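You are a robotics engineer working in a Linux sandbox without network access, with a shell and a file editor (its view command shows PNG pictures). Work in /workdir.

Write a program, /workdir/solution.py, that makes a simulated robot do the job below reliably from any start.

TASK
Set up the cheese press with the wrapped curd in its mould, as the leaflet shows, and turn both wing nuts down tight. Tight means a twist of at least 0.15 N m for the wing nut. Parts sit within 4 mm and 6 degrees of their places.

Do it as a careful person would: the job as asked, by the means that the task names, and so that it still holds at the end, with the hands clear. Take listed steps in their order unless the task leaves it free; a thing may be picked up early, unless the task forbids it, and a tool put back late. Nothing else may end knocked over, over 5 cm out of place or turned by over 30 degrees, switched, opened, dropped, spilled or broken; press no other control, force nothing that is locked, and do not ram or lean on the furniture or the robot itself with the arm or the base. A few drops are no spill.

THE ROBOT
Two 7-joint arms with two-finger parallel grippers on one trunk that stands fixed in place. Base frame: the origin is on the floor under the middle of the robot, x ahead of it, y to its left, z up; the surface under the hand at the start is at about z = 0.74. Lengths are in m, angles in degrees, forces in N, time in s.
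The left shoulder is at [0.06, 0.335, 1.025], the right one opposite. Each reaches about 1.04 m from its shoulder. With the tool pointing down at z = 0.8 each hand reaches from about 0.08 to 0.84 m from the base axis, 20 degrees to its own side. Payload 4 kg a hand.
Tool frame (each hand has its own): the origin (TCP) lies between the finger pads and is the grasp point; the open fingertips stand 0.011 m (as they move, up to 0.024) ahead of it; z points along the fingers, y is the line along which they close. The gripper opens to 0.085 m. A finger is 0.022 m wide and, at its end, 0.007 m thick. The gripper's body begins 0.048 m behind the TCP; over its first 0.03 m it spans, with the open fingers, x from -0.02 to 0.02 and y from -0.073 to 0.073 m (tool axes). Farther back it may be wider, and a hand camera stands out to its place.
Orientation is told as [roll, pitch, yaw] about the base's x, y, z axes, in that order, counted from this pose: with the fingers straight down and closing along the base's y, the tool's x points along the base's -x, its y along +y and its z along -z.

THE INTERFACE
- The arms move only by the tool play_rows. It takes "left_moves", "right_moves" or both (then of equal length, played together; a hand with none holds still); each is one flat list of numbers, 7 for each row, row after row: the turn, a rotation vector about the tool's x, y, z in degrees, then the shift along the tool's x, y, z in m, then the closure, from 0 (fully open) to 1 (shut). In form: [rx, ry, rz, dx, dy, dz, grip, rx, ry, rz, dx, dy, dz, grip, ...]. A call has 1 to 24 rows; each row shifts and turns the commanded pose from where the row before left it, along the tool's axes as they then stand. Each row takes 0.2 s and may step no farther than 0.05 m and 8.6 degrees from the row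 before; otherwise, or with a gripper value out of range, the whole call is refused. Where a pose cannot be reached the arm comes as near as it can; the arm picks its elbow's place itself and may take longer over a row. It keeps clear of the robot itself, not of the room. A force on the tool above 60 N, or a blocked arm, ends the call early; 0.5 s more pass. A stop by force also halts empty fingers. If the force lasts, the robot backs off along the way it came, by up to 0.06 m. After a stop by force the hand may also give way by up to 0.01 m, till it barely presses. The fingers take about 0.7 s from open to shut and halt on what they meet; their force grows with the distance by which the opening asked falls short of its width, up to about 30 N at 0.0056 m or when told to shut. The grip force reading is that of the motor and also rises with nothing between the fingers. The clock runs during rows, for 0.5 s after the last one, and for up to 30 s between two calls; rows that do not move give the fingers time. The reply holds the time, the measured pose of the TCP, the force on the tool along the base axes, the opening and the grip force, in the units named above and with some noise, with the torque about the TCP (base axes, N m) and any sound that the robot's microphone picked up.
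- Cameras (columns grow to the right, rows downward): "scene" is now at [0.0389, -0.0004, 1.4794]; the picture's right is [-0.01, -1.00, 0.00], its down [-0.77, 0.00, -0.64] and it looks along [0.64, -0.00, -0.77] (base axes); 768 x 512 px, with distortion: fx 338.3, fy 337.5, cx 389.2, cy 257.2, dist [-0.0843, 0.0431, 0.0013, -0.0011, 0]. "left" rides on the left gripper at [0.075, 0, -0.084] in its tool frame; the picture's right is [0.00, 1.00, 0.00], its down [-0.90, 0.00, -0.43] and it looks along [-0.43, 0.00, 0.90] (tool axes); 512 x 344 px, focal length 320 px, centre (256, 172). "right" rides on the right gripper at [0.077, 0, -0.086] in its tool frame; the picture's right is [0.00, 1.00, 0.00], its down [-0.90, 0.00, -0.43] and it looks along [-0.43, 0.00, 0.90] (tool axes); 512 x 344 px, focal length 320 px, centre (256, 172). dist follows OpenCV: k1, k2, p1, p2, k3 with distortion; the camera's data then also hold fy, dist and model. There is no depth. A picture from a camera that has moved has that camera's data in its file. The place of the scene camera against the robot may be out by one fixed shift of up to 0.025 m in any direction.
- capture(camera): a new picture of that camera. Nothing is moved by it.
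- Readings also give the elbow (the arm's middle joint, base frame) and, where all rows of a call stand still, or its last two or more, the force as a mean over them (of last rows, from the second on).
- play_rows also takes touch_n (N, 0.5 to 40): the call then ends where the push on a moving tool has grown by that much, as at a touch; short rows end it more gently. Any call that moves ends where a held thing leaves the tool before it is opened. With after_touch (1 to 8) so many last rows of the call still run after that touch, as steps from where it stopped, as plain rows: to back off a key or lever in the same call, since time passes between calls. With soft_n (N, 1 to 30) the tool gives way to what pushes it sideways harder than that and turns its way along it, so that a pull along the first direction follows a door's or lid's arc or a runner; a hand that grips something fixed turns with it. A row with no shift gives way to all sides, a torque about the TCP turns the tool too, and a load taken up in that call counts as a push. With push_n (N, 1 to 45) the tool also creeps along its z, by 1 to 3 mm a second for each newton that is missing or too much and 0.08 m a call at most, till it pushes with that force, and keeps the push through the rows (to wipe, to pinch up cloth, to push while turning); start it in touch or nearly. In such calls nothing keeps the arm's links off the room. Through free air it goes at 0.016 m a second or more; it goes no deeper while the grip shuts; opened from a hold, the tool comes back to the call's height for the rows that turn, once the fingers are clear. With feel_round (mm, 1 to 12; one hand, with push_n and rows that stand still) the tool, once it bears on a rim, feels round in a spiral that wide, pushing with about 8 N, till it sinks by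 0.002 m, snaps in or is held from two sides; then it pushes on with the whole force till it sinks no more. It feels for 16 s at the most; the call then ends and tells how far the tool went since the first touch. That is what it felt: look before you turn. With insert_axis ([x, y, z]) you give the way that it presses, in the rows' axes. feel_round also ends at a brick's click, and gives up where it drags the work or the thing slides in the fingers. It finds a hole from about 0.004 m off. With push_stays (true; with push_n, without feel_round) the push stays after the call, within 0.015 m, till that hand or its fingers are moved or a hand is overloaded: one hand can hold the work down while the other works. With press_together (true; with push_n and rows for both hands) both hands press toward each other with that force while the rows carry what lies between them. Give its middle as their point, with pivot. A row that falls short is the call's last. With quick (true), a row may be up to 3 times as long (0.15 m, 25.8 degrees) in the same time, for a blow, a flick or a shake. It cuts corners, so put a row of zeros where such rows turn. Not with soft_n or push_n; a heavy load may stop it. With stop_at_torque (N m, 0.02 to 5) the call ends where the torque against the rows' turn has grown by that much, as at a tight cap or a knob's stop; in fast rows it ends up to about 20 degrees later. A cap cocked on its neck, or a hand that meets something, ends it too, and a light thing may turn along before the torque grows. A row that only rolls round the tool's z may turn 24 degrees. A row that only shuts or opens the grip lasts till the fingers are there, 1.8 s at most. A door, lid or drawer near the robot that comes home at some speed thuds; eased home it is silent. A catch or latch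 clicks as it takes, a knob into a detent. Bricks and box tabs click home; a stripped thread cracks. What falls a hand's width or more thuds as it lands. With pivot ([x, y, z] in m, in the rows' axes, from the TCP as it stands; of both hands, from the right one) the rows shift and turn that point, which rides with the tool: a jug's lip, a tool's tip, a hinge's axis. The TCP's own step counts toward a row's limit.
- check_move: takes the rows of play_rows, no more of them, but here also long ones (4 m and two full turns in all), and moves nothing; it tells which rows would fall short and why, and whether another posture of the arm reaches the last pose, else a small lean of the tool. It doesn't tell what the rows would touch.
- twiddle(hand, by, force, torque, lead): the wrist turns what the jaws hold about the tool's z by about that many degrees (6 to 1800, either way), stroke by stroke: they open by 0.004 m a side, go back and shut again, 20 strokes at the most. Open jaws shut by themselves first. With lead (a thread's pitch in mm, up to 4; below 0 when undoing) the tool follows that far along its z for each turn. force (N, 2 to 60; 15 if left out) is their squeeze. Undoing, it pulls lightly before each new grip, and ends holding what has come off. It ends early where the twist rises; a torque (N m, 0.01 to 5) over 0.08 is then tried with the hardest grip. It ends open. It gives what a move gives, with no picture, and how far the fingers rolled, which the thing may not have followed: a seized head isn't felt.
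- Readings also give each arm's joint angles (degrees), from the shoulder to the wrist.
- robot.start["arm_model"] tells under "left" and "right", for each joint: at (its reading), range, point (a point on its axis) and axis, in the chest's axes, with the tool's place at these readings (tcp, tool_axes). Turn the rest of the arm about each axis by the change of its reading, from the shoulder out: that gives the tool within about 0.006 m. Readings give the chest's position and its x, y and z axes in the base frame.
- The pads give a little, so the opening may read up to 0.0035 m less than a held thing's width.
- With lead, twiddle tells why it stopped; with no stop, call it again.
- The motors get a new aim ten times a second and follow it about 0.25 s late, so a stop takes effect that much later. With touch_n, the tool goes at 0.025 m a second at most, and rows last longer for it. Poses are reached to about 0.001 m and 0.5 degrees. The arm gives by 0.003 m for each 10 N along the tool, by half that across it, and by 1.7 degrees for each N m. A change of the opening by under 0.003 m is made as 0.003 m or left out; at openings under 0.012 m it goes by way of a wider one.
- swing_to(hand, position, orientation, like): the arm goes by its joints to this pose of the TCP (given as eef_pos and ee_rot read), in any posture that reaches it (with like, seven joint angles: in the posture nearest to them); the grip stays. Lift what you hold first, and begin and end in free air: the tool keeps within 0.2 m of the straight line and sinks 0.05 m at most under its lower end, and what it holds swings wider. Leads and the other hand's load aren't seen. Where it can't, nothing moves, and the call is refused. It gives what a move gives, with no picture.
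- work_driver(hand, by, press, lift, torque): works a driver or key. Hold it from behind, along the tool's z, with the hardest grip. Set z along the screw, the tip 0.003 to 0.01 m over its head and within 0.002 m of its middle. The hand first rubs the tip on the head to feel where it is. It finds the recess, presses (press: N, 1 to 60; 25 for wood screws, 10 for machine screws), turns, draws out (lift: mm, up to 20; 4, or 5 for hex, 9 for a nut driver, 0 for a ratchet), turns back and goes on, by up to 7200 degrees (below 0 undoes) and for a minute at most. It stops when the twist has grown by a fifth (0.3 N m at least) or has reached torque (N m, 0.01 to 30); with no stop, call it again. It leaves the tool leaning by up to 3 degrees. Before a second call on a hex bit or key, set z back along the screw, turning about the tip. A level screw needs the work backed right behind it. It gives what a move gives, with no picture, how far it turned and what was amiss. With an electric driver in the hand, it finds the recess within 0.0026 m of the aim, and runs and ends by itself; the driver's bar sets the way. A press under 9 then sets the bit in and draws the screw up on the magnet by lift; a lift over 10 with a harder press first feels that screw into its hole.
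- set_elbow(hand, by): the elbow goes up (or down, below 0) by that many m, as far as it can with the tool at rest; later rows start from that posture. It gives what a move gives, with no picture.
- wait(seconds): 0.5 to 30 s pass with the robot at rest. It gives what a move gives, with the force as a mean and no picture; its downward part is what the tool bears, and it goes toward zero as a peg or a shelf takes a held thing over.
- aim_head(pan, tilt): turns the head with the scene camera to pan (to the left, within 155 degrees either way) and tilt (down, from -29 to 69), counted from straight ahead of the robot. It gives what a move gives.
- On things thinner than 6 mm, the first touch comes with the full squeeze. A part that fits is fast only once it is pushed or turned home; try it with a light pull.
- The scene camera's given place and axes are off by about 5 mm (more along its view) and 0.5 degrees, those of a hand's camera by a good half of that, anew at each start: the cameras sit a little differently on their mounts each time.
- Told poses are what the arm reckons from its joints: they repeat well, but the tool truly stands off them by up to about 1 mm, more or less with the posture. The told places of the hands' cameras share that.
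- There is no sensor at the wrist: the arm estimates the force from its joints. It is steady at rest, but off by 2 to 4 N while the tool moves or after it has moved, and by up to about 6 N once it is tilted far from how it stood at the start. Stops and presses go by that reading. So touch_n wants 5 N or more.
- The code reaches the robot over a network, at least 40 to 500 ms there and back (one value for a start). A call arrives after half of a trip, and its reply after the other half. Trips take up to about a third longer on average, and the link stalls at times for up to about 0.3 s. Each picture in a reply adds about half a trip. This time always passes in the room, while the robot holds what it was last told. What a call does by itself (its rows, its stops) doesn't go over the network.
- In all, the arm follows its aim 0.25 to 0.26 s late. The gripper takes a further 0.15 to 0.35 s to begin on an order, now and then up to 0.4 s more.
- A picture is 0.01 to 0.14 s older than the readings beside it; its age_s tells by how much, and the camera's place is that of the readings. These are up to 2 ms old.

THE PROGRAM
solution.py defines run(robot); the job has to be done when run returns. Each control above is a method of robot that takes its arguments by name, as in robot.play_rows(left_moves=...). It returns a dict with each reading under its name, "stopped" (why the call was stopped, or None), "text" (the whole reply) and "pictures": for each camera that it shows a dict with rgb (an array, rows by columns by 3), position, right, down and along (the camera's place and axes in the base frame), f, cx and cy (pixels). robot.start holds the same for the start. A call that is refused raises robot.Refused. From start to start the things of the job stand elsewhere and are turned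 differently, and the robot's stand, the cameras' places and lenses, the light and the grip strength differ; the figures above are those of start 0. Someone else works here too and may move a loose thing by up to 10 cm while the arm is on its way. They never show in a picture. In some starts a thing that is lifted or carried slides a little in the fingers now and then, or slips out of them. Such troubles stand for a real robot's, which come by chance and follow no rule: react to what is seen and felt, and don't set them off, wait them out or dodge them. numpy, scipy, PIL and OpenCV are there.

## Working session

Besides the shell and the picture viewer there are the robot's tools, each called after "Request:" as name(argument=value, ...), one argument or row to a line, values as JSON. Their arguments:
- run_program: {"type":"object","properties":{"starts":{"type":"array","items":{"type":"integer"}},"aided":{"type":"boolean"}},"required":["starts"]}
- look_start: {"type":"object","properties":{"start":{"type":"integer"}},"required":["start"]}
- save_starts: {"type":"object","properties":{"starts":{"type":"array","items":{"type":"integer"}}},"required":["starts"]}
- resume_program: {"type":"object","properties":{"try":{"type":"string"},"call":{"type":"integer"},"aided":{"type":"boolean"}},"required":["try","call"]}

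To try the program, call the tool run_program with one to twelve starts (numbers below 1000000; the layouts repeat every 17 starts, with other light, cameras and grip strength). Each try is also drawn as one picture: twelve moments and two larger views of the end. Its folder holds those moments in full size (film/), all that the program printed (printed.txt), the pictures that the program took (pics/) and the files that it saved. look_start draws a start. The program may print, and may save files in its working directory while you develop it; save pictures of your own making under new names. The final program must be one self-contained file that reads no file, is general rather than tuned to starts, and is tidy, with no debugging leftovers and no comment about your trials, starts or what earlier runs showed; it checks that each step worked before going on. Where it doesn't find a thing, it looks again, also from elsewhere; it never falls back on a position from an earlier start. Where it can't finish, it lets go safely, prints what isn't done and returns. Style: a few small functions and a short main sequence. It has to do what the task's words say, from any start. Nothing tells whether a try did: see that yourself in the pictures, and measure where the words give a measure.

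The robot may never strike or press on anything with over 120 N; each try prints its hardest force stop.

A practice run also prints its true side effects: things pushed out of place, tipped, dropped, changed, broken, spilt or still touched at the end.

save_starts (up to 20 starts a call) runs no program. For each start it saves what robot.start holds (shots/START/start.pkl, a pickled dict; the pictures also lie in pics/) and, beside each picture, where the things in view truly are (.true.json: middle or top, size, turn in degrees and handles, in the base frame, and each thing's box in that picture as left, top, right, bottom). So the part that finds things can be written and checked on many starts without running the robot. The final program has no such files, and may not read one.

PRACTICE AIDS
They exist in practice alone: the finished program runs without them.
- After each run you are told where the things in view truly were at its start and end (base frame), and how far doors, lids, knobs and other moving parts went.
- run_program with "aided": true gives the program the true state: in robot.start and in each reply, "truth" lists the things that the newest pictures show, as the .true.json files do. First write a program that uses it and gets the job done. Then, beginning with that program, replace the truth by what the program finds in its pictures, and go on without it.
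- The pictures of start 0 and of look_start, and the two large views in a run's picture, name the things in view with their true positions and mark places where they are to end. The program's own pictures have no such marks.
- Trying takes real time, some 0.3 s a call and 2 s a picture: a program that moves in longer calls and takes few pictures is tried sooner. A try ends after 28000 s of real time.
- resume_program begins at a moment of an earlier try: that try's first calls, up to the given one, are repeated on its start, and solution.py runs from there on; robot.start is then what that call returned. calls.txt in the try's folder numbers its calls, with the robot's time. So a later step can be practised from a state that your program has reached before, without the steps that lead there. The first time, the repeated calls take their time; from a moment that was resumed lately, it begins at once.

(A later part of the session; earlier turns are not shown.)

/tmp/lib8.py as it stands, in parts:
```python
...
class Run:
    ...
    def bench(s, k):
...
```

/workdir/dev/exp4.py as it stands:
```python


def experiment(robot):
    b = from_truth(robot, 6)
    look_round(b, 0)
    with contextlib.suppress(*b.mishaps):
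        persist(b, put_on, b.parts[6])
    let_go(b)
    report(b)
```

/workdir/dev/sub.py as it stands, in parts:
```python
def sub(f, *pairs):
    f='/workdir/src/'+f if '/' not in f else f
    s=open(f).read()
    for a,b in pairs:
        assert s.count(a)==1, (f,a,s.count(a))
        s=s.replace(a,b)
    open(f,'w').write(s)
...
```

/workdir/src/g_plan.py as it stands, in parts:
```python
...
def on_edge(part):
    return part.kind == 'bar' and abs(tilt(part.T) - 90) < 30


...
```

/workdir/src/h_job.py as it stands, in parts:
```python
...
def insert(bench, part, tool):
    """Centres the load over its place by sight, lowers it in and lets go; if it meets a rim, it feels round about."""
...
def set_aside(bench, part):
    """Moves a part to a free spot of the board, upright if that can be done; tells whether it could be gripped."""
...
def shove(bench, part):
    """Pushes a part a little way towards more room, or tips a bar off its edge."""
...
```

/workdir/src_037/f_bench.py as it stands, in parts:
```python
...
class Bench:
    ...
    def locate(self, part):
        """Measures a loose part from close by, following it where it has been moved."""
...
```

View /workdir/runs/038_start114/film.png

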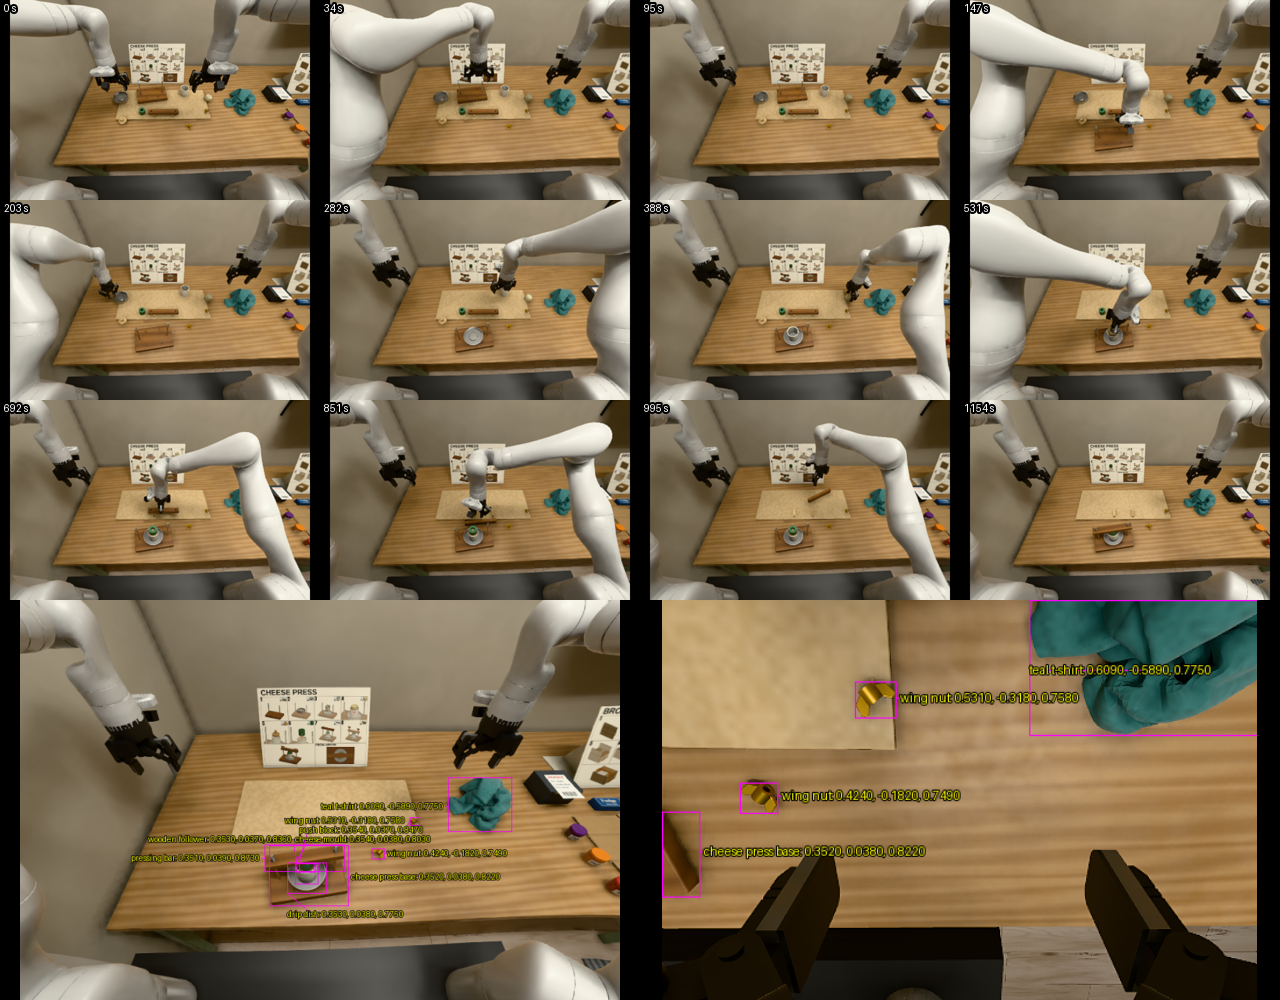

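```bash
cd /workdir; cp final_037.py solution.py; cat src/h_job.py
```

```text
# ---------------------------------------------------------------- handling

def pick(bench, part, grip, tool):
    """Takes a part, after a last look that it is still there, and lifts it clear."""
    arm = bench.arm
    arm.jaw(grip.wide)
    hover = raised(tool, part.points()[:, 2].max() + fingertip(grip.wide) + 0.018)
    bench.travel(hover)
    twin, others = part.at(part.T), [body for body in bench.scene if body is not part]
    quality = fit([twin], [arm.look()], freedom((3, 3, 0), 0), others)
    if quality < part.seen or length(twin.centre - part.centre) > 3 * MM:
        raise Trouble(f'the {part.kind} is no longer where it was')
    arm.go(hover, within=0.7 * MM)
    arm.lower(moved(tool, -6 * MM * grip.low * Z))
    if arm.T[2, 3] > tool[2, 3] + 4 * MM:
        raise Trouble(f'the fingers met something on the way to the {part.kind}')
    if not arm.clasp(grip):
        raise Trouble(f'the fingers missed the {part.kind}')
    arm.load, arm.hold = part, inverse(arm.T) @ part.T
    if arm.play(arm.route(arm.T, moved(arm.T, 0.015 * Z), 4 * MM)):
        raise Trouble(f'the {part.kind} did not come up')
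    bench.check_hold(arm.look())


def release(arm):
    arm.load = None
    arm.jaw(arm.grip.loose)


def put_down(bench, ends):
    """Carries the load to the easiest of the ends and sets it down."""
    arm, load = bench.arm, bench.arm.load
    _, tool = cheapest(ends(inverse(arm.hold)), lambda T: effort(bench, T, (arm.grip.loose, arm.grip.width), load))
    if tool is None:
        raise Trouble(f'there is no place for the {load.kind}')
    bench.travel(moved(tool, 0.02 * Z))
    set_down(bench, tool)


def set_down(bench, tool):
    """Lowers the load till it rests, which it should about that tool pose, and lets go."""
    arm = bench.arm
    arm.lower(moved(tool, -0.008 * Z), touch=9 if arm.load is bench.base else 6)
    release(arm)


def insert(bench, part, tool):
    """Centres the load over its place by sight, lowers it in and lets go; if it meets a rim, it feels round about."""
    arm = bench.arm
    _, low, entry = MM * np.array(HEIGHTS[part.kind])

    def aim(height):
        return spun_like(bench.seat(part, height), part.T, 180 if part.kind == 'bar' else 1) @ inverse(arm.hold)

    bench.travel(moved(tool, (entry - low + 0.014) * Z))
    for attempt in range(12):
        aside = 0.6 * MM * np.sqrt(attempt) * turn(137.5 * attempt * Z)[:3, 0]
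        for _ in range(2):
            view = arm.look()
            bench.check_hold(view)
            bench.follow_press(view)
            arm.go(moved(aim(entry + 0.006), aside), within=0.35 * MM)
        if arm.lower(moved(arm.T, (low - 0.002 - bench.height(part)) * Z)) < (6 + attempt / 3) * MM:
            return release(arm)
        arm.go(raised(arm.T, aim(entry + 0.008)[2, 3]))
    raise Trouble(f'the {part.kind} does not go into its place')


def set_aside(bench, part):
    """Moves a part to a free spot of the board, upright if that can be done; tells whether it could be gripped."""
    ends = on_board(bench, part)
    if way := plan(bench, part, GRIPS[part.kind], ends):
        pick(bench, part, *way[:2])
        put_down(bench, ends)
    return bool(way)


def shove(bench, part):
    """Pushes a part a little way towards more room, or tips a bar off its edge."""
    arm, (start, end) = bench.arm, plan_shove(bench, part)
    arm.jaw(0)
    bench.travel(raised(start, part.points()[:, 2].max() + fingertip(0) + 0.015))
    if arm.lower(start) < 4 * MM:
        arm.play(arm.route(arm.T, moved(arm.T, end[:3, 3] - start[:3, 3]), 3 * MM), touch_n=8)


def let_go(bench):
    """Leaves what the hand still holds on a free spot, and takes the hand out of the way."""
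    arm = bench.arm
    if arm.load and arm.holds():
        try:
            put_down(bench, (near_robot if arm.load is bench.base else on_board)(bench, arm.load))
        except Trouble:
            set_down(bench, arm.load.resting(arm.load.T, TABLE_Z) @ inverse(arm.hold))
    elif arm.grip and arm.opening < arm.grip.loose:
        release(arm)
    bench.park()


# ---------------------------------------------------------------- the wing nuts

PITCH, WIDE_OF_WINGS = 1.25 * MM, 52 * MM


def straddle(bench, nut):
    """Measures a nut on its rod and sets the open fingers beside its wings; returns how far it is from the bar."""
    arm = bench.arm
    arm.jaw(WIDE_OF_WINGS)
    above = hand_down(bench.seat(nut, 0.21)[:3, 3], 0)
    bench.travel(above @ turn(-arm.wound(above) * Z))
    view = arm.look()
    nut.T = bench.seat(nut, bench.height(nut))
    bench.follow_press(view)
    candidates = [(nut.T @ turn(yaw * Z), freedom((0, 0, 2), (0, 0, 8)), 0) for yaw in range(0, 180, 20)]
    if best_fit(nut, [view], candidates, bench.scene) < nut.seen:
        raise Trouble('a nut is not on its rod')
    tool = spun_like(hand_down(bench.seat(nut, 170.5 * MM)[:3, 3], heading(nut.T[:, 0])), arm.T, 180)
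    arm.go(raised(tool, arm.T[2, 3]), within=0.5 * MM)
    if arm.lower(tool) > 3 * MM:
        raise Trouble('the fingers met something on the way to a nut')
    return bench.height(nut) - HEIGHTS['nut'][0] * MM


def take_hub(arm):
    """Shuts the fingers on the corners of a nut's hub.

    Returns the width under which the nut has resisted so hard that the fingers have slipped on to the flats."""
    if not arm.clasp(GRIPS['nut'][0]):
        raise Trouble('the fingers missed a nut')
    return arm.width - 0.7 * MM


def stroke(arm, nut, angle):
    """Turns the nut between the fingers clockwise by up to that angle; returns how far the hand turned."""
    if arm.wound() > 80:
        arm.jaw(WIDE_OF_WINGS)
        arm.twist(-180, PITCH)
        arm.jaw(0)
    before = arm.T
    arm.twist(min(angle, 105 - arm.wound()), PITCH, stop_at_torque=0.45)
    if not arm.holds():
        raise Trouble('the fingers lost a nut')
    turned = turn_of(inverse(before) @ arm.T)[2]
    nut.T = moved(nut.T, -PITCH * turned / 360 * Z, -turned * Z)
    return turned


def run_down(bench, attempt, nut):
    """Spins a nut down till it is just short of the bar."""
    bench.use(-1 if bench.base.T[1, 3] > 0 else 1)
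    arm = bench.arm
    for _ in range(4):
        angle = 360 * (straddle(bench, nut) - 0.8 * MM) / PITCH
        if angle < 270:
            return
        flats = take_hub(arm)
        while angle > 30 and arm.width > flats:
            angle -= max(stroke(arm, nut, min(angle, 92)), 10)
    raise Trouble('a nut does not run down its rod')


def tighten(bench, attempt, nut):
    """Turns a nut in small steps till it has resisted hard for eight of them or takes the whole press along."""
    bench.use(-1 if bench.base.T[1, 3] > 0 else 1)
    arm, base = bench.arm, bench.base
    bearing = heading(base.T[:, 0])
    straddle(bench, nut)
    flats, hard_steps = take_hub(arm), 0
    about_rod = np.r_[np.radians(np.cross(Z, base.centre - nut.centre)), Z]

    def tight(drag):
        return hard_steps == 8 or wrap(bearing - heading(base.T[:, 0])) > drag

    for _ in range(90):
        hard_steps += arm.width < flats
        stroke(arm, nut, 10 if hard_steps else 16)
        bench.follow_press(arm.look(), np.c_[3 * about_rod, freedom((1, 1, 0), 0)])
        if tight(drag=2.5):
            break
    arm.jaw(WIDE_OF_WINGS)
    bench.check_press()
    if not tight(drag=1.5):
        raise Trouble('a nut is not tight')
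    bench.tight.append(nut)


# ---------------------------------------------------------------- the job

def seated(bench, part, within=4 * MM):
    low, high, _ = MM * np.array(HEIGHTS[part.kind])
    x, y, z = apply(inverse(bench.base.T), part.T[:3, 3])
    top = high if part.kind == 'nut' else low
    return np.hypot(x - part.offset, y) < within and low - 3 * MM < z < top + 3 * MM and tilt(part.T) < 6


def side_of(bench, part, attempt):
    return 1 if part.T[1, 3] + bench.chance.normal(0, 0.04 * attempt) > 0 else -1


def look_round(bench, attempt):
    for bench.arm in bench.arms.values():
        if bench.arm.awkward():
            bench.arm.unfold()
        bench.park()
    bench.survey()


def place_base(bench, attempt):
    """Sets the base down before the board, and once more if it swung aside in the fingers."""
    base = bench.base
    bench.press = []
    bench.use(side_of(bench, base, attempt))
    bench.locate(base)
    ends = near_robot(bench, base)
    way = plan(bench, base, GRIPS['base'], ends)
    if not way:
        raise Trouble('the base cannot be reached')
    pick(bench, base, *way[:2])
    put_down(bench, ends)
    base.T = base.resting(upright(base.T), TABLE_Z)
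    bench.press, meant = [base], base.points()
    bench.check_press()
    if attempt < 3 and length(base.points() - meant).max() > 0.05:
        raise Trouble('the base came down askew')


def put_on(bench, attempt, part):
    """Brings a part to its place; one that cannot be taken for that is first stood up on a free spot."""
    bench.use(side_of(bench, part, attempt))
    for _ in range(6):
        bench.locate(part)
        if seated(bench, part):
            break
        if way := plan(bench, part, GRIPS[part.kind][:1], on_press(bench, part)):
            pick(bench, part, *way[:2])
            insert(bench, part, way[2])
            if part.kind == 'curd':
                part.T = bench.seat(part, HEIGHTS['curd'][0] * MM)
            break
        if not set_aside(bench, part) or on_edge(part):
            shove(bench, part)
    if refine(part, bench.check_press(), bench.scene) < part.seen or not seated(bench, part):
        raise Trouble(f'the {part.kind} is not in its place')
    bench.press.append(part)


def take_off(bench, attempt, part):
    """Moves the uppermost part of the press back to the board."""
    bench.use(side_of(bench, part, attempt))
    bench.locate(part)
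    if not set_aside(bench, part):
        raise Trouble(f'the {part.kind} cannot be taken off')
    bench.check_press()


def persist(bench, step, *what):
    """Does a step; after a mishap it frees the hand, looks over the table afresh and tries again."""
    for attempt in range(8):
        try:
            if attempt:
                let_go(bench)
                bench.survey()
            return step(bench, attempt, *what)
        except bench.mishaps as mishap:
            print(f'Mishap: {mishap}')
    raise Trouble('a step failed again and again')


def stack(bench):
    """Puts the parts on in order; if those above the curd get pushed askew, they come off and go on afresh."""
    patience = 10
    while len(bench.press) < len(bench.parts):
        persist(bench, put_on, bench.parts[len(bench.press)])
        while patience and not all(seated(bench, part, 3.3 * MM) for part in bench.press[4:]):
            patience -= 1
            persist(bench, take_off, bench.press.pop())


def report(bench):
    missing = [f'the {part.kind} is not in its place' for part in bench.parts[1:]
               if part not in bench.press or part.kind not in ('curd', 'follower') and not seated(bench, part)]
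    missing += ['a nut is not tight' for nut in bench.nuts if nut not in bench.tight]
    print('Not done: ' + '; '.join(missing) if missing else 'The press is set up and both nuts are tight.')


def run(robot):
    bench = Bench(robot)
    with contextlib.suppress(*bench.mishaps):
        persist(bench, look_round)
        persist(bench, place_base)
        stack(bench)
        for step, nut in itertools.product((run_down, tighten), bench.nuts):
            persist(bench, step, nut)
    with contextlib.suppress(*bench.mishaps):
        let_go(bench)
    report(bench)
```

```bash
cd /workdir; cat src/g_plan.py; cat src/b_parts.py; wc -l src/*.py
```

```text
# ---------------------------------------------------------------- planning

def effort(bench, T, openings, part):
    """A cost for working at a pose: joints near their limits, fingers near other things."""
    cost = bench.arm.strain(T) + bench.arm.strain(moved(T, 0.05 * Z))
    for lift, wanted in ((3 * MM, 4 * MM), (12 * MM, 12 * MM)):
        if cost < np.inf:
            gap = min(bench.room(moved(T, lift * Z), opening, part) for opening in openings)
            cost += 60 * max(0, 1 - gap / wanted) if gap > 0.5 * MM else np.inf
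    return cost + bench.chance.uniform(0, 3)


def fits(part, grip, T):
    """Whether the fingers can come down round a part and shut on it."""
    return (all(gripper(grip.wide).at(moved(T, lift * MM * Z)).gap(part) > 0.5 * MM for lift in (0, 8, 16, 24))
            and gripper(grip.width).at(T).gap(part) > -2 * MM)


def plan(bench, part, grips, ends):
    """The easiest grip, with the tool's poses for taking the part and for leaving it at one of the ends."""
    least, way = np.inf, None
    for rank, grip in enumerate(grips):
        def taking(T):
            return effort(bench, T, (grip.wide, grip.width), part) if fits(part, grip, T) else np.inf

        def leaving(T):
            return effort(bench, T, (grip.loose, grip.width), part)

        for cost, tools in grip.tools(part.T):
            cost, start = cheapest([(cost + 20 * rank + 2 * lean(T), T) for T in tools], taking, least)
            if start is not None:
                cost, end = cheapest([(cost + more, T) for more, T in ends(inverse(part.T) @ start)], leaving, least)
                if end is not None:
                    least, way = cost, (grip, start, end)
    return way


def on_edge(part):
    return part.kind == 'bar' and abs(tilt(part.T) - 90) < 30


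def plan_shove(bench, part):
    """The tool's poses at the start and the end of a push with the shut fingers.

    The push is made low down, but broadside and near the top for a bar on its edge, which is to fall flat."""
    options, points, others = [], part.points(), [body for body in bench.scene if body is not part]
    topple = on_edge(part)
    foot, best, reach = points[:, 2].min(), 0.024 if topple else 0.003, 0.03 if topple else 0.025 + 0.35 * part.radius
    halo = np.c_[points[:, :2] + 0.016 * unit((points - part.centre)[:, :2]), np.full(len(points), foot + 5 * MM)]
    for yaw, side in itertools.product(heading(part.T[:, 0]) + np.arange(0, 360, 30), SIDES):
        way = side * turn(yaw * Z)[:3, 0]
        back = ((part.centre - points) @ way).max() + 0.016
        crowd = np.mean([np.min([other.distance(halo + share * reach * way) for other in others], 0) < 0
                         for share in (0.4, 0.9)])
        aslant = abs(wrap(yaw - heading(part.T[:, 0]), 90)) * (part.kind == 'bar')
        for height in (0.003, 0.012, 0.024):
            start = hand_down((*(part.centre - back * way)[:2], foot + height + fingertip(0)), yaw)
            cost = 300 * crowd + 3 * aslant + 3000 * (topple * back + abs(height - best))
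            options.append((cost, (start, moved(start, reach * way + best / 3 * Z))))
    _, ends = cheapest(options, lambda ends: sum(effort(bench, moved(T, -2 * MM * Z), [0], part) for T in ends))
    if not ends:
        raise Trouble(f'the {part.kind} cannot be reached')
    return ends


def on_press(bench, part):
    """The ends that put a part in its place."""
    seat = bench.seat(part, HEIGHTS[part.kind][1] * MM)
    spins = [turn(spin * Z) for spin in range(0, 360, 180 if part.kind == 'bar' else 15)]
    return lambda tool: [(2 * lean(T), T) for T in (seat @ spin @ tool for spin in spins) if lean(T) < 35]


def on_board(bench, part):
    """The ends that leave a part on a free spot of the board.

    It is to stand upright if that can be done, else to lie so that the wrist can take it either way round."""
    side = bench.arm.side
    spots = apply(bench.board.T, [(x, y, 9 * MM) for x in (-0.2, -0.12, 0, 0.12, 0.2) for y in (-0.08, 0, 0.06)])
    gaps = np.min([other.distance(points) for other in bench.parts if other is not part
                   for points in (spots, spots + 0.025 * Z)] + [bench.board.distance(spots + 0.015 * Z) * 10], 0)
    costs = 1000 * np.maximum(part.radius + 0.03 - gaps, 0) + 50 * length(spots - (0.52, 0.12 * side, 0.75))

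    def ends(tool):
        for yaw, pitch in itertools.product(range(0, 360, 30), range(-75, 76, 15)):
            T = hand_down((0, 0, 0), yaw, pitch) @ inverse(tool)
            off, lying = abs(wrap(tilt(T), 90)), round(tilt(T) / 90) * (200 + abs(wrap(yaw - 45 * side, 180)))
            for i in np.argsort(costs)[:3] if off < 33 else ():
                rest = part.resting(moved(T, spots[i] - part.at(T).centre), spots[i, 2])
                yield costs[i] + 0.7 * abs(pitch) + 3 * off + lying, rest @ tool
    return ends


def near_robot(bench, base):
    """The ends that leave the base on bare table before the board."""
    spots = []
    for x, y in itertools.product(np.arange(-0.14, 0.15, 0.02), (-0.23, -0.245, -0.26, -0.275)):
        T = bench.board.T @ pose([x, y, 0])
        gap = min(base.at(T).gap(other) for other in bench.parts[1:])
        cost = 300 * abs(T[1, 3] - 0.03) + 300 * abs(y + 0.26) + 2000 * max(0.05 - gap, 0)
        spots.append((cost, T))
    _, spot = cheapest(spots, lambda T: 300 * clutter(bench, T[:3, 3]))
    return lambda tool: [(lean(T), T) for T in (spot @ turn(spin * Z) @ tool for spin in HALF_TURNS)]


def clutter(bench, spot):
    """The share of the base's footprint round a spot that does not look like the table's wood."""
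    _, hues = flat_maps(bench.overview, spot[:2] + np.outer(SIDES, (0.08, 0.12)), spot[2], [bench.base])
    return np.mean(length(hues) > 0.2)


# ---------------------------------------------------------------- the parts, each with its origin under its foot

ROD_X, CURD_WIDTH = 78 * MM, 47 * MM
WING = [(6.4, 2), (17.7, 8.2), (19.4, 20.7), (14.1, 22.4), (7.1, 14.5)]
SOLIDS = {
    'board': [box(-310, 310, -130, 130, 0, 9), *(box(s * 55, s * 67, -111, -59, 9, 19) for s in SIDES)],
    'base': [box(-104.4, 104.4, -64.2, 64.2, 3, 26), *(Tube(0, 3.5, 26, 164.4, s * 78) for s in SIDES),
             *(Tube(0, 1.9, 26, 34, s * 41.5, t * 41.5) for s in SIDES for t in SIDES),
             *(Tube(0, 1, 0, 3, s * 85, t * 45) for s in SIDES for t in SIDES)],
    'bar': [box(-97.8, 97.8, -15.8, 15.8, 0, 18), *(Tube(0, 4.9, 18, 18, s * 78) for s in SIDES)],
    'dish': [Tube(0, 51, 0, 3.7), Tube(50.1, 54, 1.2, 18), Tube(0, 49.8, 4, 4), Tube(0, 25, 4, 4), Tube(0, 23, 3, 10)],
    'mould': [Tube(26, 29.5, 0, 66)],
    'block': [Tube(8.8, 19.8, 0, 34)],
    'curd': [Tube(0, 20.7, 0, 40.5), Barrel(0, 23.5, 3, 36.3)],
    'follower': [Tube(0, 22, 0, 2), Tube(0, 25, 2, 14), Tube(0, 7.6, 14, 38), Tube(0, 6.3, 38, 40.3)],
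    'nut': [Tube(5.2, 9, 0, 16), *(Prism([(s * x, -2.25, z) for x, z in WING], (0, 4.5, 0)) for s in SIDES)],
}
ROUND = ('dish', 'mould', 'block', 'curd', 'follower')

# Log red / green and log green / blue against the table's wood, and their spreads.
HUES = {
    'board': [(-0.06, -0.05), (0.06, 0.12)], 'base': [(0.11, 0.05), (0.08, 0.25)],
    'bar': [(0.08, 0), (0.1, 0.3)], 'dish': [(-0.18, -0.24), (0.08, 0.1)],
    'mould': [(-0.19, -0.26), (0.08, 0.1)], 'block': [(-0.6, -0.05), (0.2, 0.2)],
    'curd': [(-0.15, -0.1), (0.06, 0.09)], 'follower': [(-0.04, 0.02), (0.06, 0.1)],
    'nut': [(0.08, 1.4), (0.15, 0.6)],
}

# The least share of its edges that has to be borne out for a part to count as seen.
LEAST_MATCH = {'board': 0.2, 'base': 0.35, 'bar': 0.52, 'dish': 0.45, 'mould': 0.42, 'block': 0.42,
               'curd': 0.25, 'follower': 0.35, 'nut': 0.35}

# The tilts at which a loose part can come to rest, the likeliest first.
RESTS = {'board': [0], 'base': [0], 'bar': [0, 90], 'dish': [0, 12, 180], 'mould': [0, 18, 90], 'block': [0, 18, 90],
         'curd': [0, 18, 90], 'follower': [0, 18, 90, 125], 'nut': [90, 0, 135, 180, 45]}

# The height of a part's foot over the base's: seated, where it is let go, and where it begins to enter its place.
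HEIGHTS = {'dish': (26, 26, 34), 'mould': (30, 30, 44), 'curd': (36, 78, 96), 'follower': (76, 76, 96),
           'block': (90, 90, 116), 'bar': (124, 124, 164), 'nut': (142, 149, 164)}


class Grip:
    """A way to hold a part: where the pads sit, the part's width there and the openings to use, in millimetres.

    A low grip is made from straight above, with the fingertips on the surface that the part lies on."""

    def __init__(self, point, yaws, width, wide, squeeze, loose, roll=0, spins=range(0, 360, 15), low=False):
        self.width, self.wide, self.squeeze, self.loose = MM * np.array([width, wide, squeeze, loose])
        self.frames = [hand_down(MM * np.array(point), yaw) @ turn(roll * X) for yaw in yaws]
        self.spins, self.low = [turn(spin * Z) for spin in spins], low

    def tools(self, T):
        """Yields sets of tool poses that hold a part at T alike, each with a cost for how little of the pads bears."""
        pitches = sorted(range(-180, 180, 45 if self.low else 15), key=abs)
        for frame, pitch, short in itertools.product(self.frames, pitches, [0] if self.low else [0, 3, 6]):
            tools = [T @ spin @ frame @ turn(pitch * Y) for spin in self.spins]
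            back = pose(((8 - short) * MM - fingertip(self.width)) * Z)
            yield 4 * short, [(plumb(tool) if self.low else tool) @ back for tool in tools if lean(tool) < 40]


# The first grip puts a part in its place; any of them will do to shift it or stand it up.
HALF_TURNS = (0, 180)
GRIPS = {
    'base': [Grip((78, 0, 130), (90, -90), width=8, wide=40, squeeze=0, loose=30, spins=HALF_TURNS)],
    'bar': [Grip((-17, 0, 10), [0], width=32, wide=52, squeeze=0, loose=45, spins=HALF_TURNS),
            *(Grip((x, 0, 10), (0, 180), width=32, wide=42, squeeze=0, loose=42, spins=HALF_TURNS) for x in (0, 55)),
            *(Grip((x, 12, 9), (0, 180), width=18, wide=30, squeeze=0, loose=30, roll=90, spins=HALF_TURNS)
              for x in (0, 50, -50))],
    'dish': [Grip((52, 0, 14), (90, -90), width=4, wide=20, squeeze=0, loose=20)],
    'mould': [Grip((0, 0, 49), [0], width=59, wide=80, squeeze=54, loose=70)],
    'block': [Grip((0, 0, 24), [0], width=39.5, wide=62, squeeze=34, loose=50)],
    'curd': [Grip((0, 0, 31), [0], width=45, wide=72, squeeze=43.3, loose=56)],
    'follower': [Grip((0, 0, 32), [0], width=16, wide=wide, squeeze=0, loose=24) for wide in (40, 58)],
    'nut': [Grip((0, 0, 12), [0], width=18, wide=30, squeeze=0, loose=30, spins=HALF_TURNS),
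            Grip((0, 0, 20.5), [90], width=38.5, wide=48, squeeze=30, loose=54, spins=HALF_TURNS, low=True),
            Grip((0, 0, 9.5), (0, 180), width=19, wide=34, squeeze=0, loose=34, roll=90, spins=HALF_TURNS)],
}


class Part(Body):
    """A part, with how far from the middle of the base its place lies."""

    def __init__(self, kind, offset=0):
        super().__init__(SOLIDS[kind], {'board': 6, 'base': 3, 'nut': 1}.get(kind, 2))
        self.kind, self.offset, self.seen = kind, offset, LEAST_MATCH[kind]


  277 src/a_geometry.py
   87 src/b_parts.py
  150 src/c_vision.py
  135 src/d_search.py
  165 src/e_arm.py
  215 src/f_bench.py
  110 src/g_plan.py
  296 src/h_job.py
 1435 total
```

```bash
cd /workdir; export OMP_NUM_THREADS=1 OPENBLAS_NUM_THREADS=1; python - <<'E'
import sys; sys.path.insert(0,'dev')
import sub as S
S.sub('h_job.py',
("""        if not set_aside(bench, part) or on_edge(part):
            shove(bench, part)
""", """        make_ready(bench, part)
"""),
("""def let_go(bench):
""", '''def make_ready(bench, part):
    """Sets a part aside so that it is easier to take; it is shoved if it cannot be gripped or stays on its edge."""
    if set_aside(bench, part):
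        if not on_edge(part):
            return
        bench.locate(part)
    shove(bench, part)


def let_go(bench):
'''))
E
cat src/f_bench.py; cat dev/tail.py; cat dev/exp2.py; ./mk.sh dev/exp4.py; awk 'length>120' src/*.py
```

```text
# ---------------------------------------------------------------- the work bench

TABLE_Z = 0.74
TABLE_CORNERS = np.array([(0.2, -0.6), (0.98, 0.6)])
CAMERA_AXIS = np.array([-0.43, 0, 0.9])

# Where the hand must not go, from the board, and how far that may lie back: the leaflet behind the board,
# other things beyond its right end and the wall beyond its left.
FENCES = [(Prism([(-350, 145, 0), (-350, 225, 280), (-350, 500, 280), (-350, 500, 0)], (700, 0, 0)), 0.16 * Y),
          (box(400, 800, -200, 500, 0, 110), 0.12 * X), (box(-800, -570, -500, 500, 0, 600), -0.02 * X)]


def cheapest(options, surcharge, budget=np.inf):
    """The best of (cost, option) pairs once a surcharge that is slow to work out is added, with its total."""
    choice = None
    for cost, option in sorted(options, key=lambda pair: pair[0]):
        if cost >= budget:
            break
        cost += surcharge(option)
        if cost < budget:
            budget, choice = cost, option
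    return budget, choice


def around(part, margin):
    """The corners of a square about a part."""
    return part.centre[:2] + (part.radius + margin) * np.array([[-1], [1]])


class Bench:
    """What is known of the board, the parts and the press so far, and the arm that is at work."""

    def __init__(self, robot):
        self.arms = {side: Arm(robot, side) for side in SIDES}
        self.arm, self.board = self.arms[1], Part('board')
        self.fences = {Body([solid], 30): give for solid, give in FENCES}
        self.nuts = [Part('nut', side * ROD_X) for side in SIDES]
        self.parts = [*map(Part, ('base', 'dish', 'mould', 'curd', 'follower', 'block', 'bar')), *self.nuts]
        table = Body([box(0, 1500, -1000, 1000, -50, 0)], 60, pose(TABLE_Z * Z))
        self.scene = [self.board, table, *self.fences, *self.parts]
        self.base, self.press, self.tight, self.overview = self.parts[0], [], [], []
        self.chance, self.mishaps = np.random.default_rng(0), (Trouble, robot.Refused)

    def seat(self, part, height):
        """A part's pose in the press at a height over the base's foot: on what carries it, erring to the middle."""
        T, aside = self.base.T @ pose([part.offset, 0, height]), np.zeros(3)
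        for support in self.press:
            if part.kind in ROUND and support.kind in ('dish', 'mould', 'follower') and support is not part:
                aside = (support.T - T)[:3, 3] * (1, 1, 0)
        return moved(T, aside - min(0.3 * length(aside), 0.5 * MM) * unit(aside))

    def height(self, part):
        return part.T[2, 3] - self.base.T[2, 3]

    # Moving about

    def room(self, T, opening, spare=None):
        """The least gap from the hand at T, and from its load, to everything else."""
        arm = self.arm
        moving = [gripper(opening).at(T)] + ([arm.load.at(T @ arm.hold)] if arm.load else [])
        return min(a.gap(b) for a in moving for b in self.scene if b not in (spare, arm.load))

    def travel(self, T):
        """Goes up, across and down to a pose, no higher than it takes to clear what stands in the way."""
        arm = self.arm
        for margin, z in itertools.product((0.012, 0), np.arange(min(arm.T[2, 3], T[2, 3]), 1.2, 0.01)):
            way = arm.route(raised(arm.T, z), raised(T, z), 0.015)
            if all(self.room(step, arm.opening) > margin for step in way):
                break
        else:
            raise Trouble('the way is blocked')
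        for stop in (way[0], way[-1], T):
            arm.go(stop)

    def park(self):
        arm = self.arm
        try:
            self.travel(arm.home())
            if arm.awkward():
                raise Trouble('the arm is folded awkwardly')
        except Trouble:
            arm.unfold()
            self.travel(arm.home())
        arm.jaw(OPEN)

    def use(self, side):
        """Changes to the arm on that side, and has it take its own measure of the press."""
        if self.arm.side != side:
            self.park()
            self.arm = self.arms[side]
            if self.press:
                self.check_press()

    # Looking

    def survey(self):
        """Looks over the table with both hands' cameras, each time from other places, and finds the loose parts."""
        inward, self.overview = self.chance.uniform(0, 0.05) if self.overview else 0, []
        for side in (self.arm.side, -self.arm.side):
            self.arm, views = self.arms[side], []
            for y, pitch in ((0.34, 7), (0.34, 25), (0.17, 25), (0.17, 7), (0, 7), (0, 25)):
                self.travel(hand_down((0.52, side * (y - inward), 1.32), 180, pitch) @ pose(0.31 * Z))
                self.arm.jaw(OPEN)
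                views.append(self.arm.look())
            fit([], views, freedom(0, 0), arms=[self.arm])
            self.arm.wood = np.median([view.wood for view in views], 0)
            self.overview += views
            self.park()
        self.find_all()
        if self.press:
            self.check_press()

    def find_all(self):
        board = self.board
        if search(board, [TABLE_Z], self.overview, [TABLE_CORNERS], [], 0.2) <= board.seen:
            raise Trouble('the parts board was not found')
        fit([board], self.overview, freedom(2, (0, 0, 0.3)), arms=list(self.arms.values()))
        board.T = board.resting(spun_like(upright(board.T), turn(-90 * Z), 180), TABLE_Z)
        self.arms[1].wall = board.T[1, 3] + 0.6
        self.set_fences()
        loose = sorted((part for part in self.parts if part not in self.press), key=lambda part: -part.radius)
        for done, part in enumerate(loose, 1):
            known = [body for body in self.scene if body not in loose[done:]]
            areas = [around(part, 0.1), TABLE_CORNERS] if part.T[2, 3] > 0 else [TABLE_CORNERS]
            self.seek(part, TABLE_Z + MM * np.array([4, 19]), self.overview, areas, known, 0.15)
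        self.set_fences()

    def seek(self, part, floors, views, areas, scene, doubt):
        """Searches for a part, also behind the fences if it is not plainly seen; tells whether it was seen."""
        quality = search(part, floors, views, areas, scene, doubt)
        if quality < part.seen + doubt:
            quality = search(part, floors, views, areas, [body for body in scene if body not in self.fences], doubt)
        return quality > part.seen

    def set_fences(self):
        """Sets each fence as near the board as the parts allow."""
        for fence, give in self.fences.items():
            for share in np.linspace(0, 1, 17):
                fence.T = self.board.T @ pose(share * give)
                if min(fence.gap(part) for part in self.parts) > 0.005:
                    break

    def look_at(self, body, yaws):
        """Close pictures of a body's place, with the hand turned to each of the yaws."""
        arm, views = self.arm, []
        outward = unit(np.cross(body.centre - arm.pivots[1], Z))
        for yaw in sorted(yaws, reverse=arm.wound() < 0):
            options = []
            for slant, back in itertools.product((0, 15, -15, 30, -30, 45), (0, 0.04, 0.08)):
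                T = turn(slant * outward) @ hand_down((0, 0, 0), arm.side * yaw)
                eye = arm.mount + (0.15 + 0.9 * body.radius + back) * CAMERA_AXIS
                options.append((abs(slant) + 500 * back, pose(body.centre) @ T @ pose(-eye)))
            _, T = cheapest(options, lambda T: arm.strain(T) if self.room(T, OPEN) > 0.02 else np.inf)
            if T is not None:
                self.travel(T)
                arm.jaw(OPEN)
                views.append(arm.look())
        if not views:
            raise Trouble(f'the {body.kind} is out of sight')
        return views

    def locate(self, part):
        """Measures a loose part from close by, following it where it has been moved."""
        floors = {TABLE_Z + MM * z for z in (0, 9, 19, 28, *HEIGHTS.get(part.kind, ())[:2])}
        for _ in range(3):
            aim = part.centre
            views = self.look_at(part, np.array([30, 120, 210]) + self.chance.uniform(-10, 10))
            if not self.seek(part, floors, views, [around(part, 0.02), around(part, 0.12)], self.scene, 0.25):
                break
            self.set_fences()
            if length(part.centre - aim) < 0.03:
                fit([self.board], views, freedom((2, 2, 0), (0, 0, 0.2)), self.scene)
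                return
        raise Trouble(f'the {part.kind} was not found')

    def check_press(self):
        """Measures the press from all round, and with it the camera; returns the views."""
        base, arm = self.base, self.arm
        for least in (0.6, 0.45):
            lens, views = arm.lens, self.look_at(base, (10, 85, 160, 235))
            places = [inverse(base.T) @ part.T for part in self.press]
            found = (fit(self.press, views, freedom((5, 5, 2), (0, 0, 2)), self.scene) > 0.3
                     and fit([base], views, freedom(2, (0, 0, 0.5)), self.scene, [arm]) > least)
            if not found:
                arm.lens, last = lens, base.T
                self.locate(base)
                base.T = base.resting(spun_like(upright(base.T), last, 180), TABLE_Z)
            for part, place in zip(self.press[1:], places[1:]):
                candidates = [(base.T @ place, freedom(1.5, 1), 0), (base.T @ place, freedom((4, 4, 1), 2), 0.05)]
                if not found or best_fit(part, views, candidates, self.scene) < 0.6:
                    part.T = base.T @ place
            if found:
                return views
        raise Trouble('the press was not found')

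    def follow_press(self, view, motions=freedom((0.7, 0.7, 0), (0, 0, 0.25))):
        if fit(self.press, [view], motions, self.scene) < 0.3:
            raise Trouble('the press is no longer where it was')

    def check_hold(self, view):
        """Measures how the load lies in the fingers, where it may have slid; the soft curd is squashed by them."""
        arm, load = self.arm, self.arm.load
        if not arm.holds() or arm.squeeze < 0.5:
            raise Trouble(f'the {load.kind} has slipped')
        across, give = arm.hold[1, :3], 1 - arm.width / CURD_WIDTH if load.kind == 'curd' else 0
        squash = pose(axes=np.eye(3) - give * np.outer(across, across))
        motions = freedom((3, 1, 3), (2, 5, 2), arm.T[:3, :3])
        candidates = [(load.T @ squash, scale * motions, 0.015 * scale) for scale in (0.4, 1, 2.5)]
        quality = best_fit(load, [view], candidates, self.scene)
        load.T = load.T @ inverse(squash)
        if quality < load.seen:
            raise Trouble(f'the {load.kind} is not seen in the fingers')
        arm.hold = inverse(arm.T) @ load.T




# ---- dev wrapper
import pickle, time, traceback, builtins, os
np.set_printoptions(precision=4, suppress=True, linewidth=200)
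class Dev:
    elbow = None; top = 0; calls = 0; clock = 0; truth = []; pics = []; bench = None; t0 = time.time(); states = {}; last = None; cpu = 0
def log(*a):
    with open('log.txt', 'a') as f: builtins.print(f'[{Dev.calls} {Dev.clock:.0f}s p{len(Dev.pics)}]', *a, file=f)
def print(*a):
    log('PRINT', *a); builtins.print(f'[{Dev.calls}]', *(str(x)[:150] for x in a))
class Spy:
    def __init__(s, robot): s._r = robot; s.start = robot.start; s.Refused = robot.Refused
    def __getattr__(s, name):
        def call(**kw):
            Dev.calls += 1
            r = getattr(s._r, name)(**kw); Dev.clock = r.get('clock', Dev.clock); Dev.last = r
            if name == 'wait': Dev.last_wait = r
            if name == 'set_elbow': log('ELBOW', kw['hand'], Dev.elbow, '->', r['left_elbow'], 'wall', round(Dev.bench.arms[1].wall, 3), r['left_joint angles'], r['left_eef_pos'])
            if 'left_elbow' in r: Dev.elbow = r['left_elbow']; Dev.top = max(Dev.top, Dev.elbow[1])
            if name == 'capture': Dev.truth = r.get('truth', [])
            if name == 'check_move' and 'fall short' in r['text']: log('SHORT', r['text'][:300])
            odd = [l for l in r['text'].split('\n') if l and not any(k in l for k in ('_eef', '_ee_', '_contact', '_torque:', '_gripper', '_joint', '_elbow', 'chest', 'head pan', 'clock', 'allow', 'mean force', 'every row', 'picture'))]
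            if odd and name not in ('capture', 'check_move'): log('   ', name, ' | '.join(odd).replace('the force on the tool changed by as much as was asked', 'touch').split('; the commanded')[0][:300])
            return r
        return call
def vs(part):
    ts = [t for t in Dev.truth if t['name'].split()[-1] == part.kind]
    s = f'{part.kind} {part.T[:3, 3]} tilt {tilt(part.T):.1f} yaw {heading(part.T[:2, 0]):.1f}'
    if ts:
        t = min(ts, key=lambda t: length(part.centre - t['centre']))
        s += f" ERR {np.round(1000 * (part.centre - t['centre']), 1)} foot {1000 * (part.points()[:, 2].min() - t['foot_top_z'][0]):.1f} true tilt {t['tilt']} yaw {t['yaw']}"
    return s
def hook(owner, name, after):
    f = owner[name] if isinstance(owner, dict) else getattr(owner, name)
    def g(*a, **k):
        t = time.process_time(); r = f(*a, **k); after(r, time.process_time() - t, *a, **k); return r
    g.__name__ = name
    owner.__setitem__(name, g) if isinstance(owner, dict) else setattr(owner, name, g)
G = globals()
def state():
    b = Dev.bench
    return dict(poses=[p.T for p in b.scene], press=[b.parts.index(p) for p in b.press], side=b.arm.side, offsets=[p.offset for p in b.parts],
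                lens={s: a.lens for s, a in b.arms.items()}, mount={s: a.mount for s, a in b.arms.items()}, wall=b.arms[1].wall, opening={s: a.opening for s, a in b.arms.items()}, wood={s: a.wood for s, a in b.arms.items()}, clock=Dev.clock, calls=Dev.calls)
def on_look(v, dt, arm):
    Dev.pics.append(dict(arm=arm.name, T=arm.T, width=arm.width, told=v.told, f=v.f, truth=Dev.truth, state=state(), load=arm.load and Dev.bench.parts.index(arm.load)))
hook(Arm, 'look', on_look)
hook(Bench, '__init__', lambda r, dt, b, robot: setattr(Dev, 'bench', b))
hook(G, 'search', lambda r, dt, part, *a, **k: log(f'search {r:.2f} n{len(a[3])} {dt:.0f}s', vs(part)))
def on_fit(r, dt, bodies, views, motions, scene=(), arms=()):
    if motions.shape[1] == 2 and motions[5].any() or len(bodies) == 1 and bodies[0] is Dev.bench.arm.load: return
    if arms or (bodies and Dev.bench.press and bodies[0] is Dev.bench.base and len(bodies) == len(Dev.bench.press)) or len(views) == 1:
        log(f'  fit {r:.2f} n{len(bodies)} v{len(views)}', vs(bodies[0]) if bodies else '', *(f'lens {a.name} {np.round(a.lens[:3, 3] * 1000, 1)} {np.round(turn_of(a.lens), 2)}' for a in arms))
hook(G, 'fit', on_fit)
def on_press_check(views, dt, b):
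    for p in b.press[1:]: log(f'  press {match([(v, p) for v in views], b.scene):.2f} rel {np.round(1000 * apply(inverse(b.base.T), p.T[:3, 3]), 1)}', vs(p))
hook(Bench, 'check_press', on_press_check)
hook(G, 'seated', lambda r, dt, b, p, *w: log('seated', r, np.round(1000 * apply(inverse(b.base.T), p.T[:3, 3]), 1), vs(p)) if length(p.T[:2, 3] - b.base.T[:2, 3]) < 0.1 and not (w and r) else None)
def on_plan(way, dt, b, part, grips, ends):
    log(f'plan {part.kind} {dt:.0f}s', b.arm.name, *(() if not way else (f'grip {GRIPS[part.kind].index(way[0])}', *(f'| {T[:3, 3]} lean {lean(T):.0f} q {np.round(b.arm.posture(T)[0])}' for T in way[1:]))))
hook(G, 'plan', on_plan)
def force(arm): return np.array(Dev.last.get(arm.name + '_contact_force', []))
hook(Arm, 'lower', lambda r, dt, arm, T, **k: log(f'lower ends {1000 * r:.1f} above; z {arm.T[2, 3]:.4f} F {force(arm)} q {np.round(arm.joints)}'))
hook(Arm, 'jaw', lambda r, dt, arm, o: log(f'jaw {o:.4f} width {arm.width:.4f} gf {Dev.last.get(arm.name + "_gripper_force")}') if o < 0.084 else None)
hook(Bench, 'check_hold', lambda r, dt, b, v: log(f'  hold {match([(v, b.arm.load)], b.scene):.2f}', vs(b.arm.load), np.round(1000 * b.arm.hold[:3, 3], 1), np.round(turn_of(b.arm.hold), 1), 'w', b.arm.width, 'gf', b.arm.squeeze))
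def tr(kind, near=None):
    ts = [t for t in Dev.truth if t['name'].split()[-1] == kind]
    return min(ts, key=lambda t: length(near - t['centre']) if near is not None else 0) if ts else dict(yaw=np.nan, centre=[np.nan] * 3, tilt=np.nan)
hook(G, 'straddle', lambda r, dt, b, nut: log(f'straddle gap {1000 * r:.2f} wound {b.arm.wound():.0f}', vs(nut), 'base', tr('base')['centre'], tr('base')['yaw'], 'bar tilt', tr('bar')['tilt']))
hook(G, 'stroke', lambda r, dt, arm, nut, a: log(f'stroke {r:.0f}/{a:.0f} wound {arm.wound():.0f} w {arm.width} T {arm.T[:3, 3]} F {force(arm)} Tz {Dev.last[arm.name + "_torque"][2]} q3 {arm.joints[2]} true nut {tr("nut", nut.centre)["yaw"]} base {tr("base")["yaw"]}'))
hook(Arm, 'unfold', lambda r, dt, arm: log('UNFOLD', arm.name, arm.joints))
hook(G, 'put_down', lambda r, dt, b, e: log('put_down', b.arm.T[:3, 3], f'lean {lean(b.arm.T):.0f}'))
hook(G, 'report', lambda r, dt, b: log('FINAL', *(f"{p.kind} {np.round(1000 * apply(inverse(b.base.T), p.T[:3, 3]), 1)}" for p in b.press[1:])))
hook(G, 'plan_shove', lambda r, dt, b, p: log('SHOVE', r[0][:3, 3], r[1][:3, 3]))
_persist = persist
def persist(bench, step, *what):
    Dev.states[Dev.calls] = state(); log('=====', step.__name__, *(getattr(w, 'kind', w) for w in what), 'real', round(time.time() - Dev.t0), 'cpu', round(time.process_time()))
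    pickle.dump(dict(pics=Dev.pics, states=Dev.states, start={k: v for k, v in bench.arm.robot.start.items() if k != 'pictures'}), open('dev.pkl', 'wb'))
    return _persist(bench, step, *what)
def restore(robot, path, calls):
    D = pickle.load(open(path, 'rb')); S = D['states'][calls]
    robot.start = {**D['start'], **robot.start, 'pictures': {n: dict(position=[0, 0, 0]) for n in ('left', 'right')}}; Dev.calls = calls
    b = Bench(robot)
    for p, T in zip(b.scene, S['poses']): p.T = T
    for p, o in zip(b.parts, S['offsets']): p.offset = o
    for s, a in b.arms.items(): a.lens, a.opening, a.wood = S['lens'][s], S['opening'][s], S['wood'][s]
    for s, a in b.arms.items(): a.mount = S['mount'][s]
    b.press, b.arm, b.arms[1].wall = [b.parts[i] for i in S['press']], b.arms[S['side']], S['wall']
    return b
_run = run
def run(robot):
    spy = Spy(robot)
    try: G.get('experiment', _run)(spy)
    except Exception:
        log(traceback.format_exc()); builtins.print(traceback.format_exc()[-600:])
    log('END elbow', Dev.top, 'real', round(time.time() - Dev.t0), 'cpu', round(time.process_time()))
    pickle.dump(dict(pics=Dev.pics, states=Dev.states, start={k: v for k, v in spy.start.items() if k != 'pictures'}), open('dev.pkl', 'wb'))
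def from_truth(robot, count):
    """A bench for a resumed try without saved state: the first parts stand in the press."""
    first = pickle.load(open('/workdir/runs/029_start111/dev.pkl', 'rb'))['start']
    robot.start = {**first, **robot.start, 'pictures': {n: robot.capture(camera=n)['pictures'][n] for n in ('left', 'right')}}
    b = Bench(robot); robot.capture(camera='scene'); t = tr('base')
    if np.isnan(t['yaw']):
        for n in ('left', 'right'):
            robot.capture(camera=n)
            if not np.isnan(tr('base')['yaw']): t = tr('base')
    b.base.T = pose([*t['centre'][:2], TABLE_Z]) @ turn(t['yaw'] * Z); b.press = [b.base]
    for p in b.parts[1:count]: p.T = b.seat(p, HEIGHTS[p.kind][0] * MM); b.press.append(p)
    return b


# stress test: open the fingers at a random moment of a carry
_travel = Bench.travel
class Drop: left = {}; rng = None; armed = None
def travel(b, T):
    arm = b.arm; load = arm.load
    if load and Drop.left.get(load, 0) > 0 and Drop.rng.random() < (0.9 if load.kind == 'bar' else 0.6):
        Drop.left[load] -= 1; legs = []; go = Arm.go
        Arm.go = lambda a, T, **k: legs.append(T)
        try: _travel(b, T)
        finally: Arm.go = go
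        arm.go(legs[0]); poses = arm.route(arm.T, legs[1], 0.03)[:22]
        k = int(Drop.rng.integers(0, max(len(poses) - 2, 1))); poses = poses[:k + 5]
        rows = np.reshape(arm.moves(poses)[arm.name + '_moves'], (-1, 7)); rows[k:, 6] = 1 - (arm.grip.width + 0.006) / OPEN
        arm.note(arm.robot.play_rows(**{arm.name + '_moves': rows.ravel().tolist()})); arm.settle()
        log('DROP', load.kind, arm.T[:3, 3], k, len(poses), arm.width)
        arm.opening = arm.width; arm.jaw(arm.grip.squeeze)
        if not arm.holds(): raise Trouble('dropped ' + load.kind)
    elif load: Drop.left[load] = Drop.left.get(load, 0) - (load.kind != 'nut')
    _travel(b, T)
Bench.travel = travel
def experiment(robot):
    bench = Bench(robot); Drop.rng = np.random.default_rng(int(abs(robot.start['pictures']['left']['position'][0]) * 1e6))
    Drop.left = {p: 1 + (p.kind == 'bar') for p in bench.parts}
    try:
        persist(bench, look_round)
        persist(bench, place_base)
        for part in bench.parts[1:]: persist(bench, put_on, part)
    except bench.mishaps as e: print('GAVE UP', e)
    let_go(bench); report(bench)
```

Request:
resume_program(
  try="037_start114",
  call=617,
  aided=true,
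)

```text
start 114: the program ran to its end; ended at 1061 s after 216 calls; force stops 0; side effects: none; picture: runs/039_start114/film.png
truly, at the start (base frame, m): cheese press base middle [0.683, 0.055, 0.831], turned 98.0 degrees; drip dish middle [0.662, 0.278, 0.758], turned -99.0 degrees; cheese mould middle [0.694, -0.183, 0.782], turned -96.0 degrees; wrapped curd middle [0.636, -0.35, 0.766], turned -82.0 degrees; wooden follower middle [0.472, 0.235, 0.766], turned -53.0 degrees; push block middle [0.533, 0.114, 0.766], turned 32.0 degrees; pressing bar middle [0.525, -0.025, 0.768], turned -91.0 degrees; wing nut middle [0.424, -0.182, 0.749], turned -135.0 degrees; wing nut middle [0.531, -0.318, 0.758], turned -56.0 degrees; cheese press parts board middle [0.61, -0.026, 0.749], turned -91.0 degrees
truly, at the end (base frame, m): cheese press base middle [0.352, 0.038, 0.822], turned -82.0 degrees; drip dish middle [0.353, 0.038, 0.775], turned 149.0 degrees; cheese mould middle [0.354, 0.038, 0.803], turned -44.0 degrees; wooden follower middle [0.354, 0.037, 0.836], turned -148.0 degrees; push block middle [0.354, 0.037, 0.847], turned -5.0 degrees; pressing bar middle [0.352, 0.038, 0.873], turned 97.0 degrees; wing nut middle [0.424, -0.182, 0.749], turned -135.0 degrees; wing nut middle [0.531, -0.318, 0.758], turned -56.0 degrees; teal t-shirt middle [0.609, -0.589, 0.775], its own corners (two of the hem, then the upper outer ends) [[0.633, -0.649, 0.741], [0.586, -0.598, 0.741], [0.62, -0.483, 0.741], [0.648, -0.564, 0.741]], the middle of its top edge [0.63, -0.573, 0.817], 17% lying open
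[216] Not done: the nut is not in its place; the nut is not in its place; a nut is not tight; a nut is not tight
```

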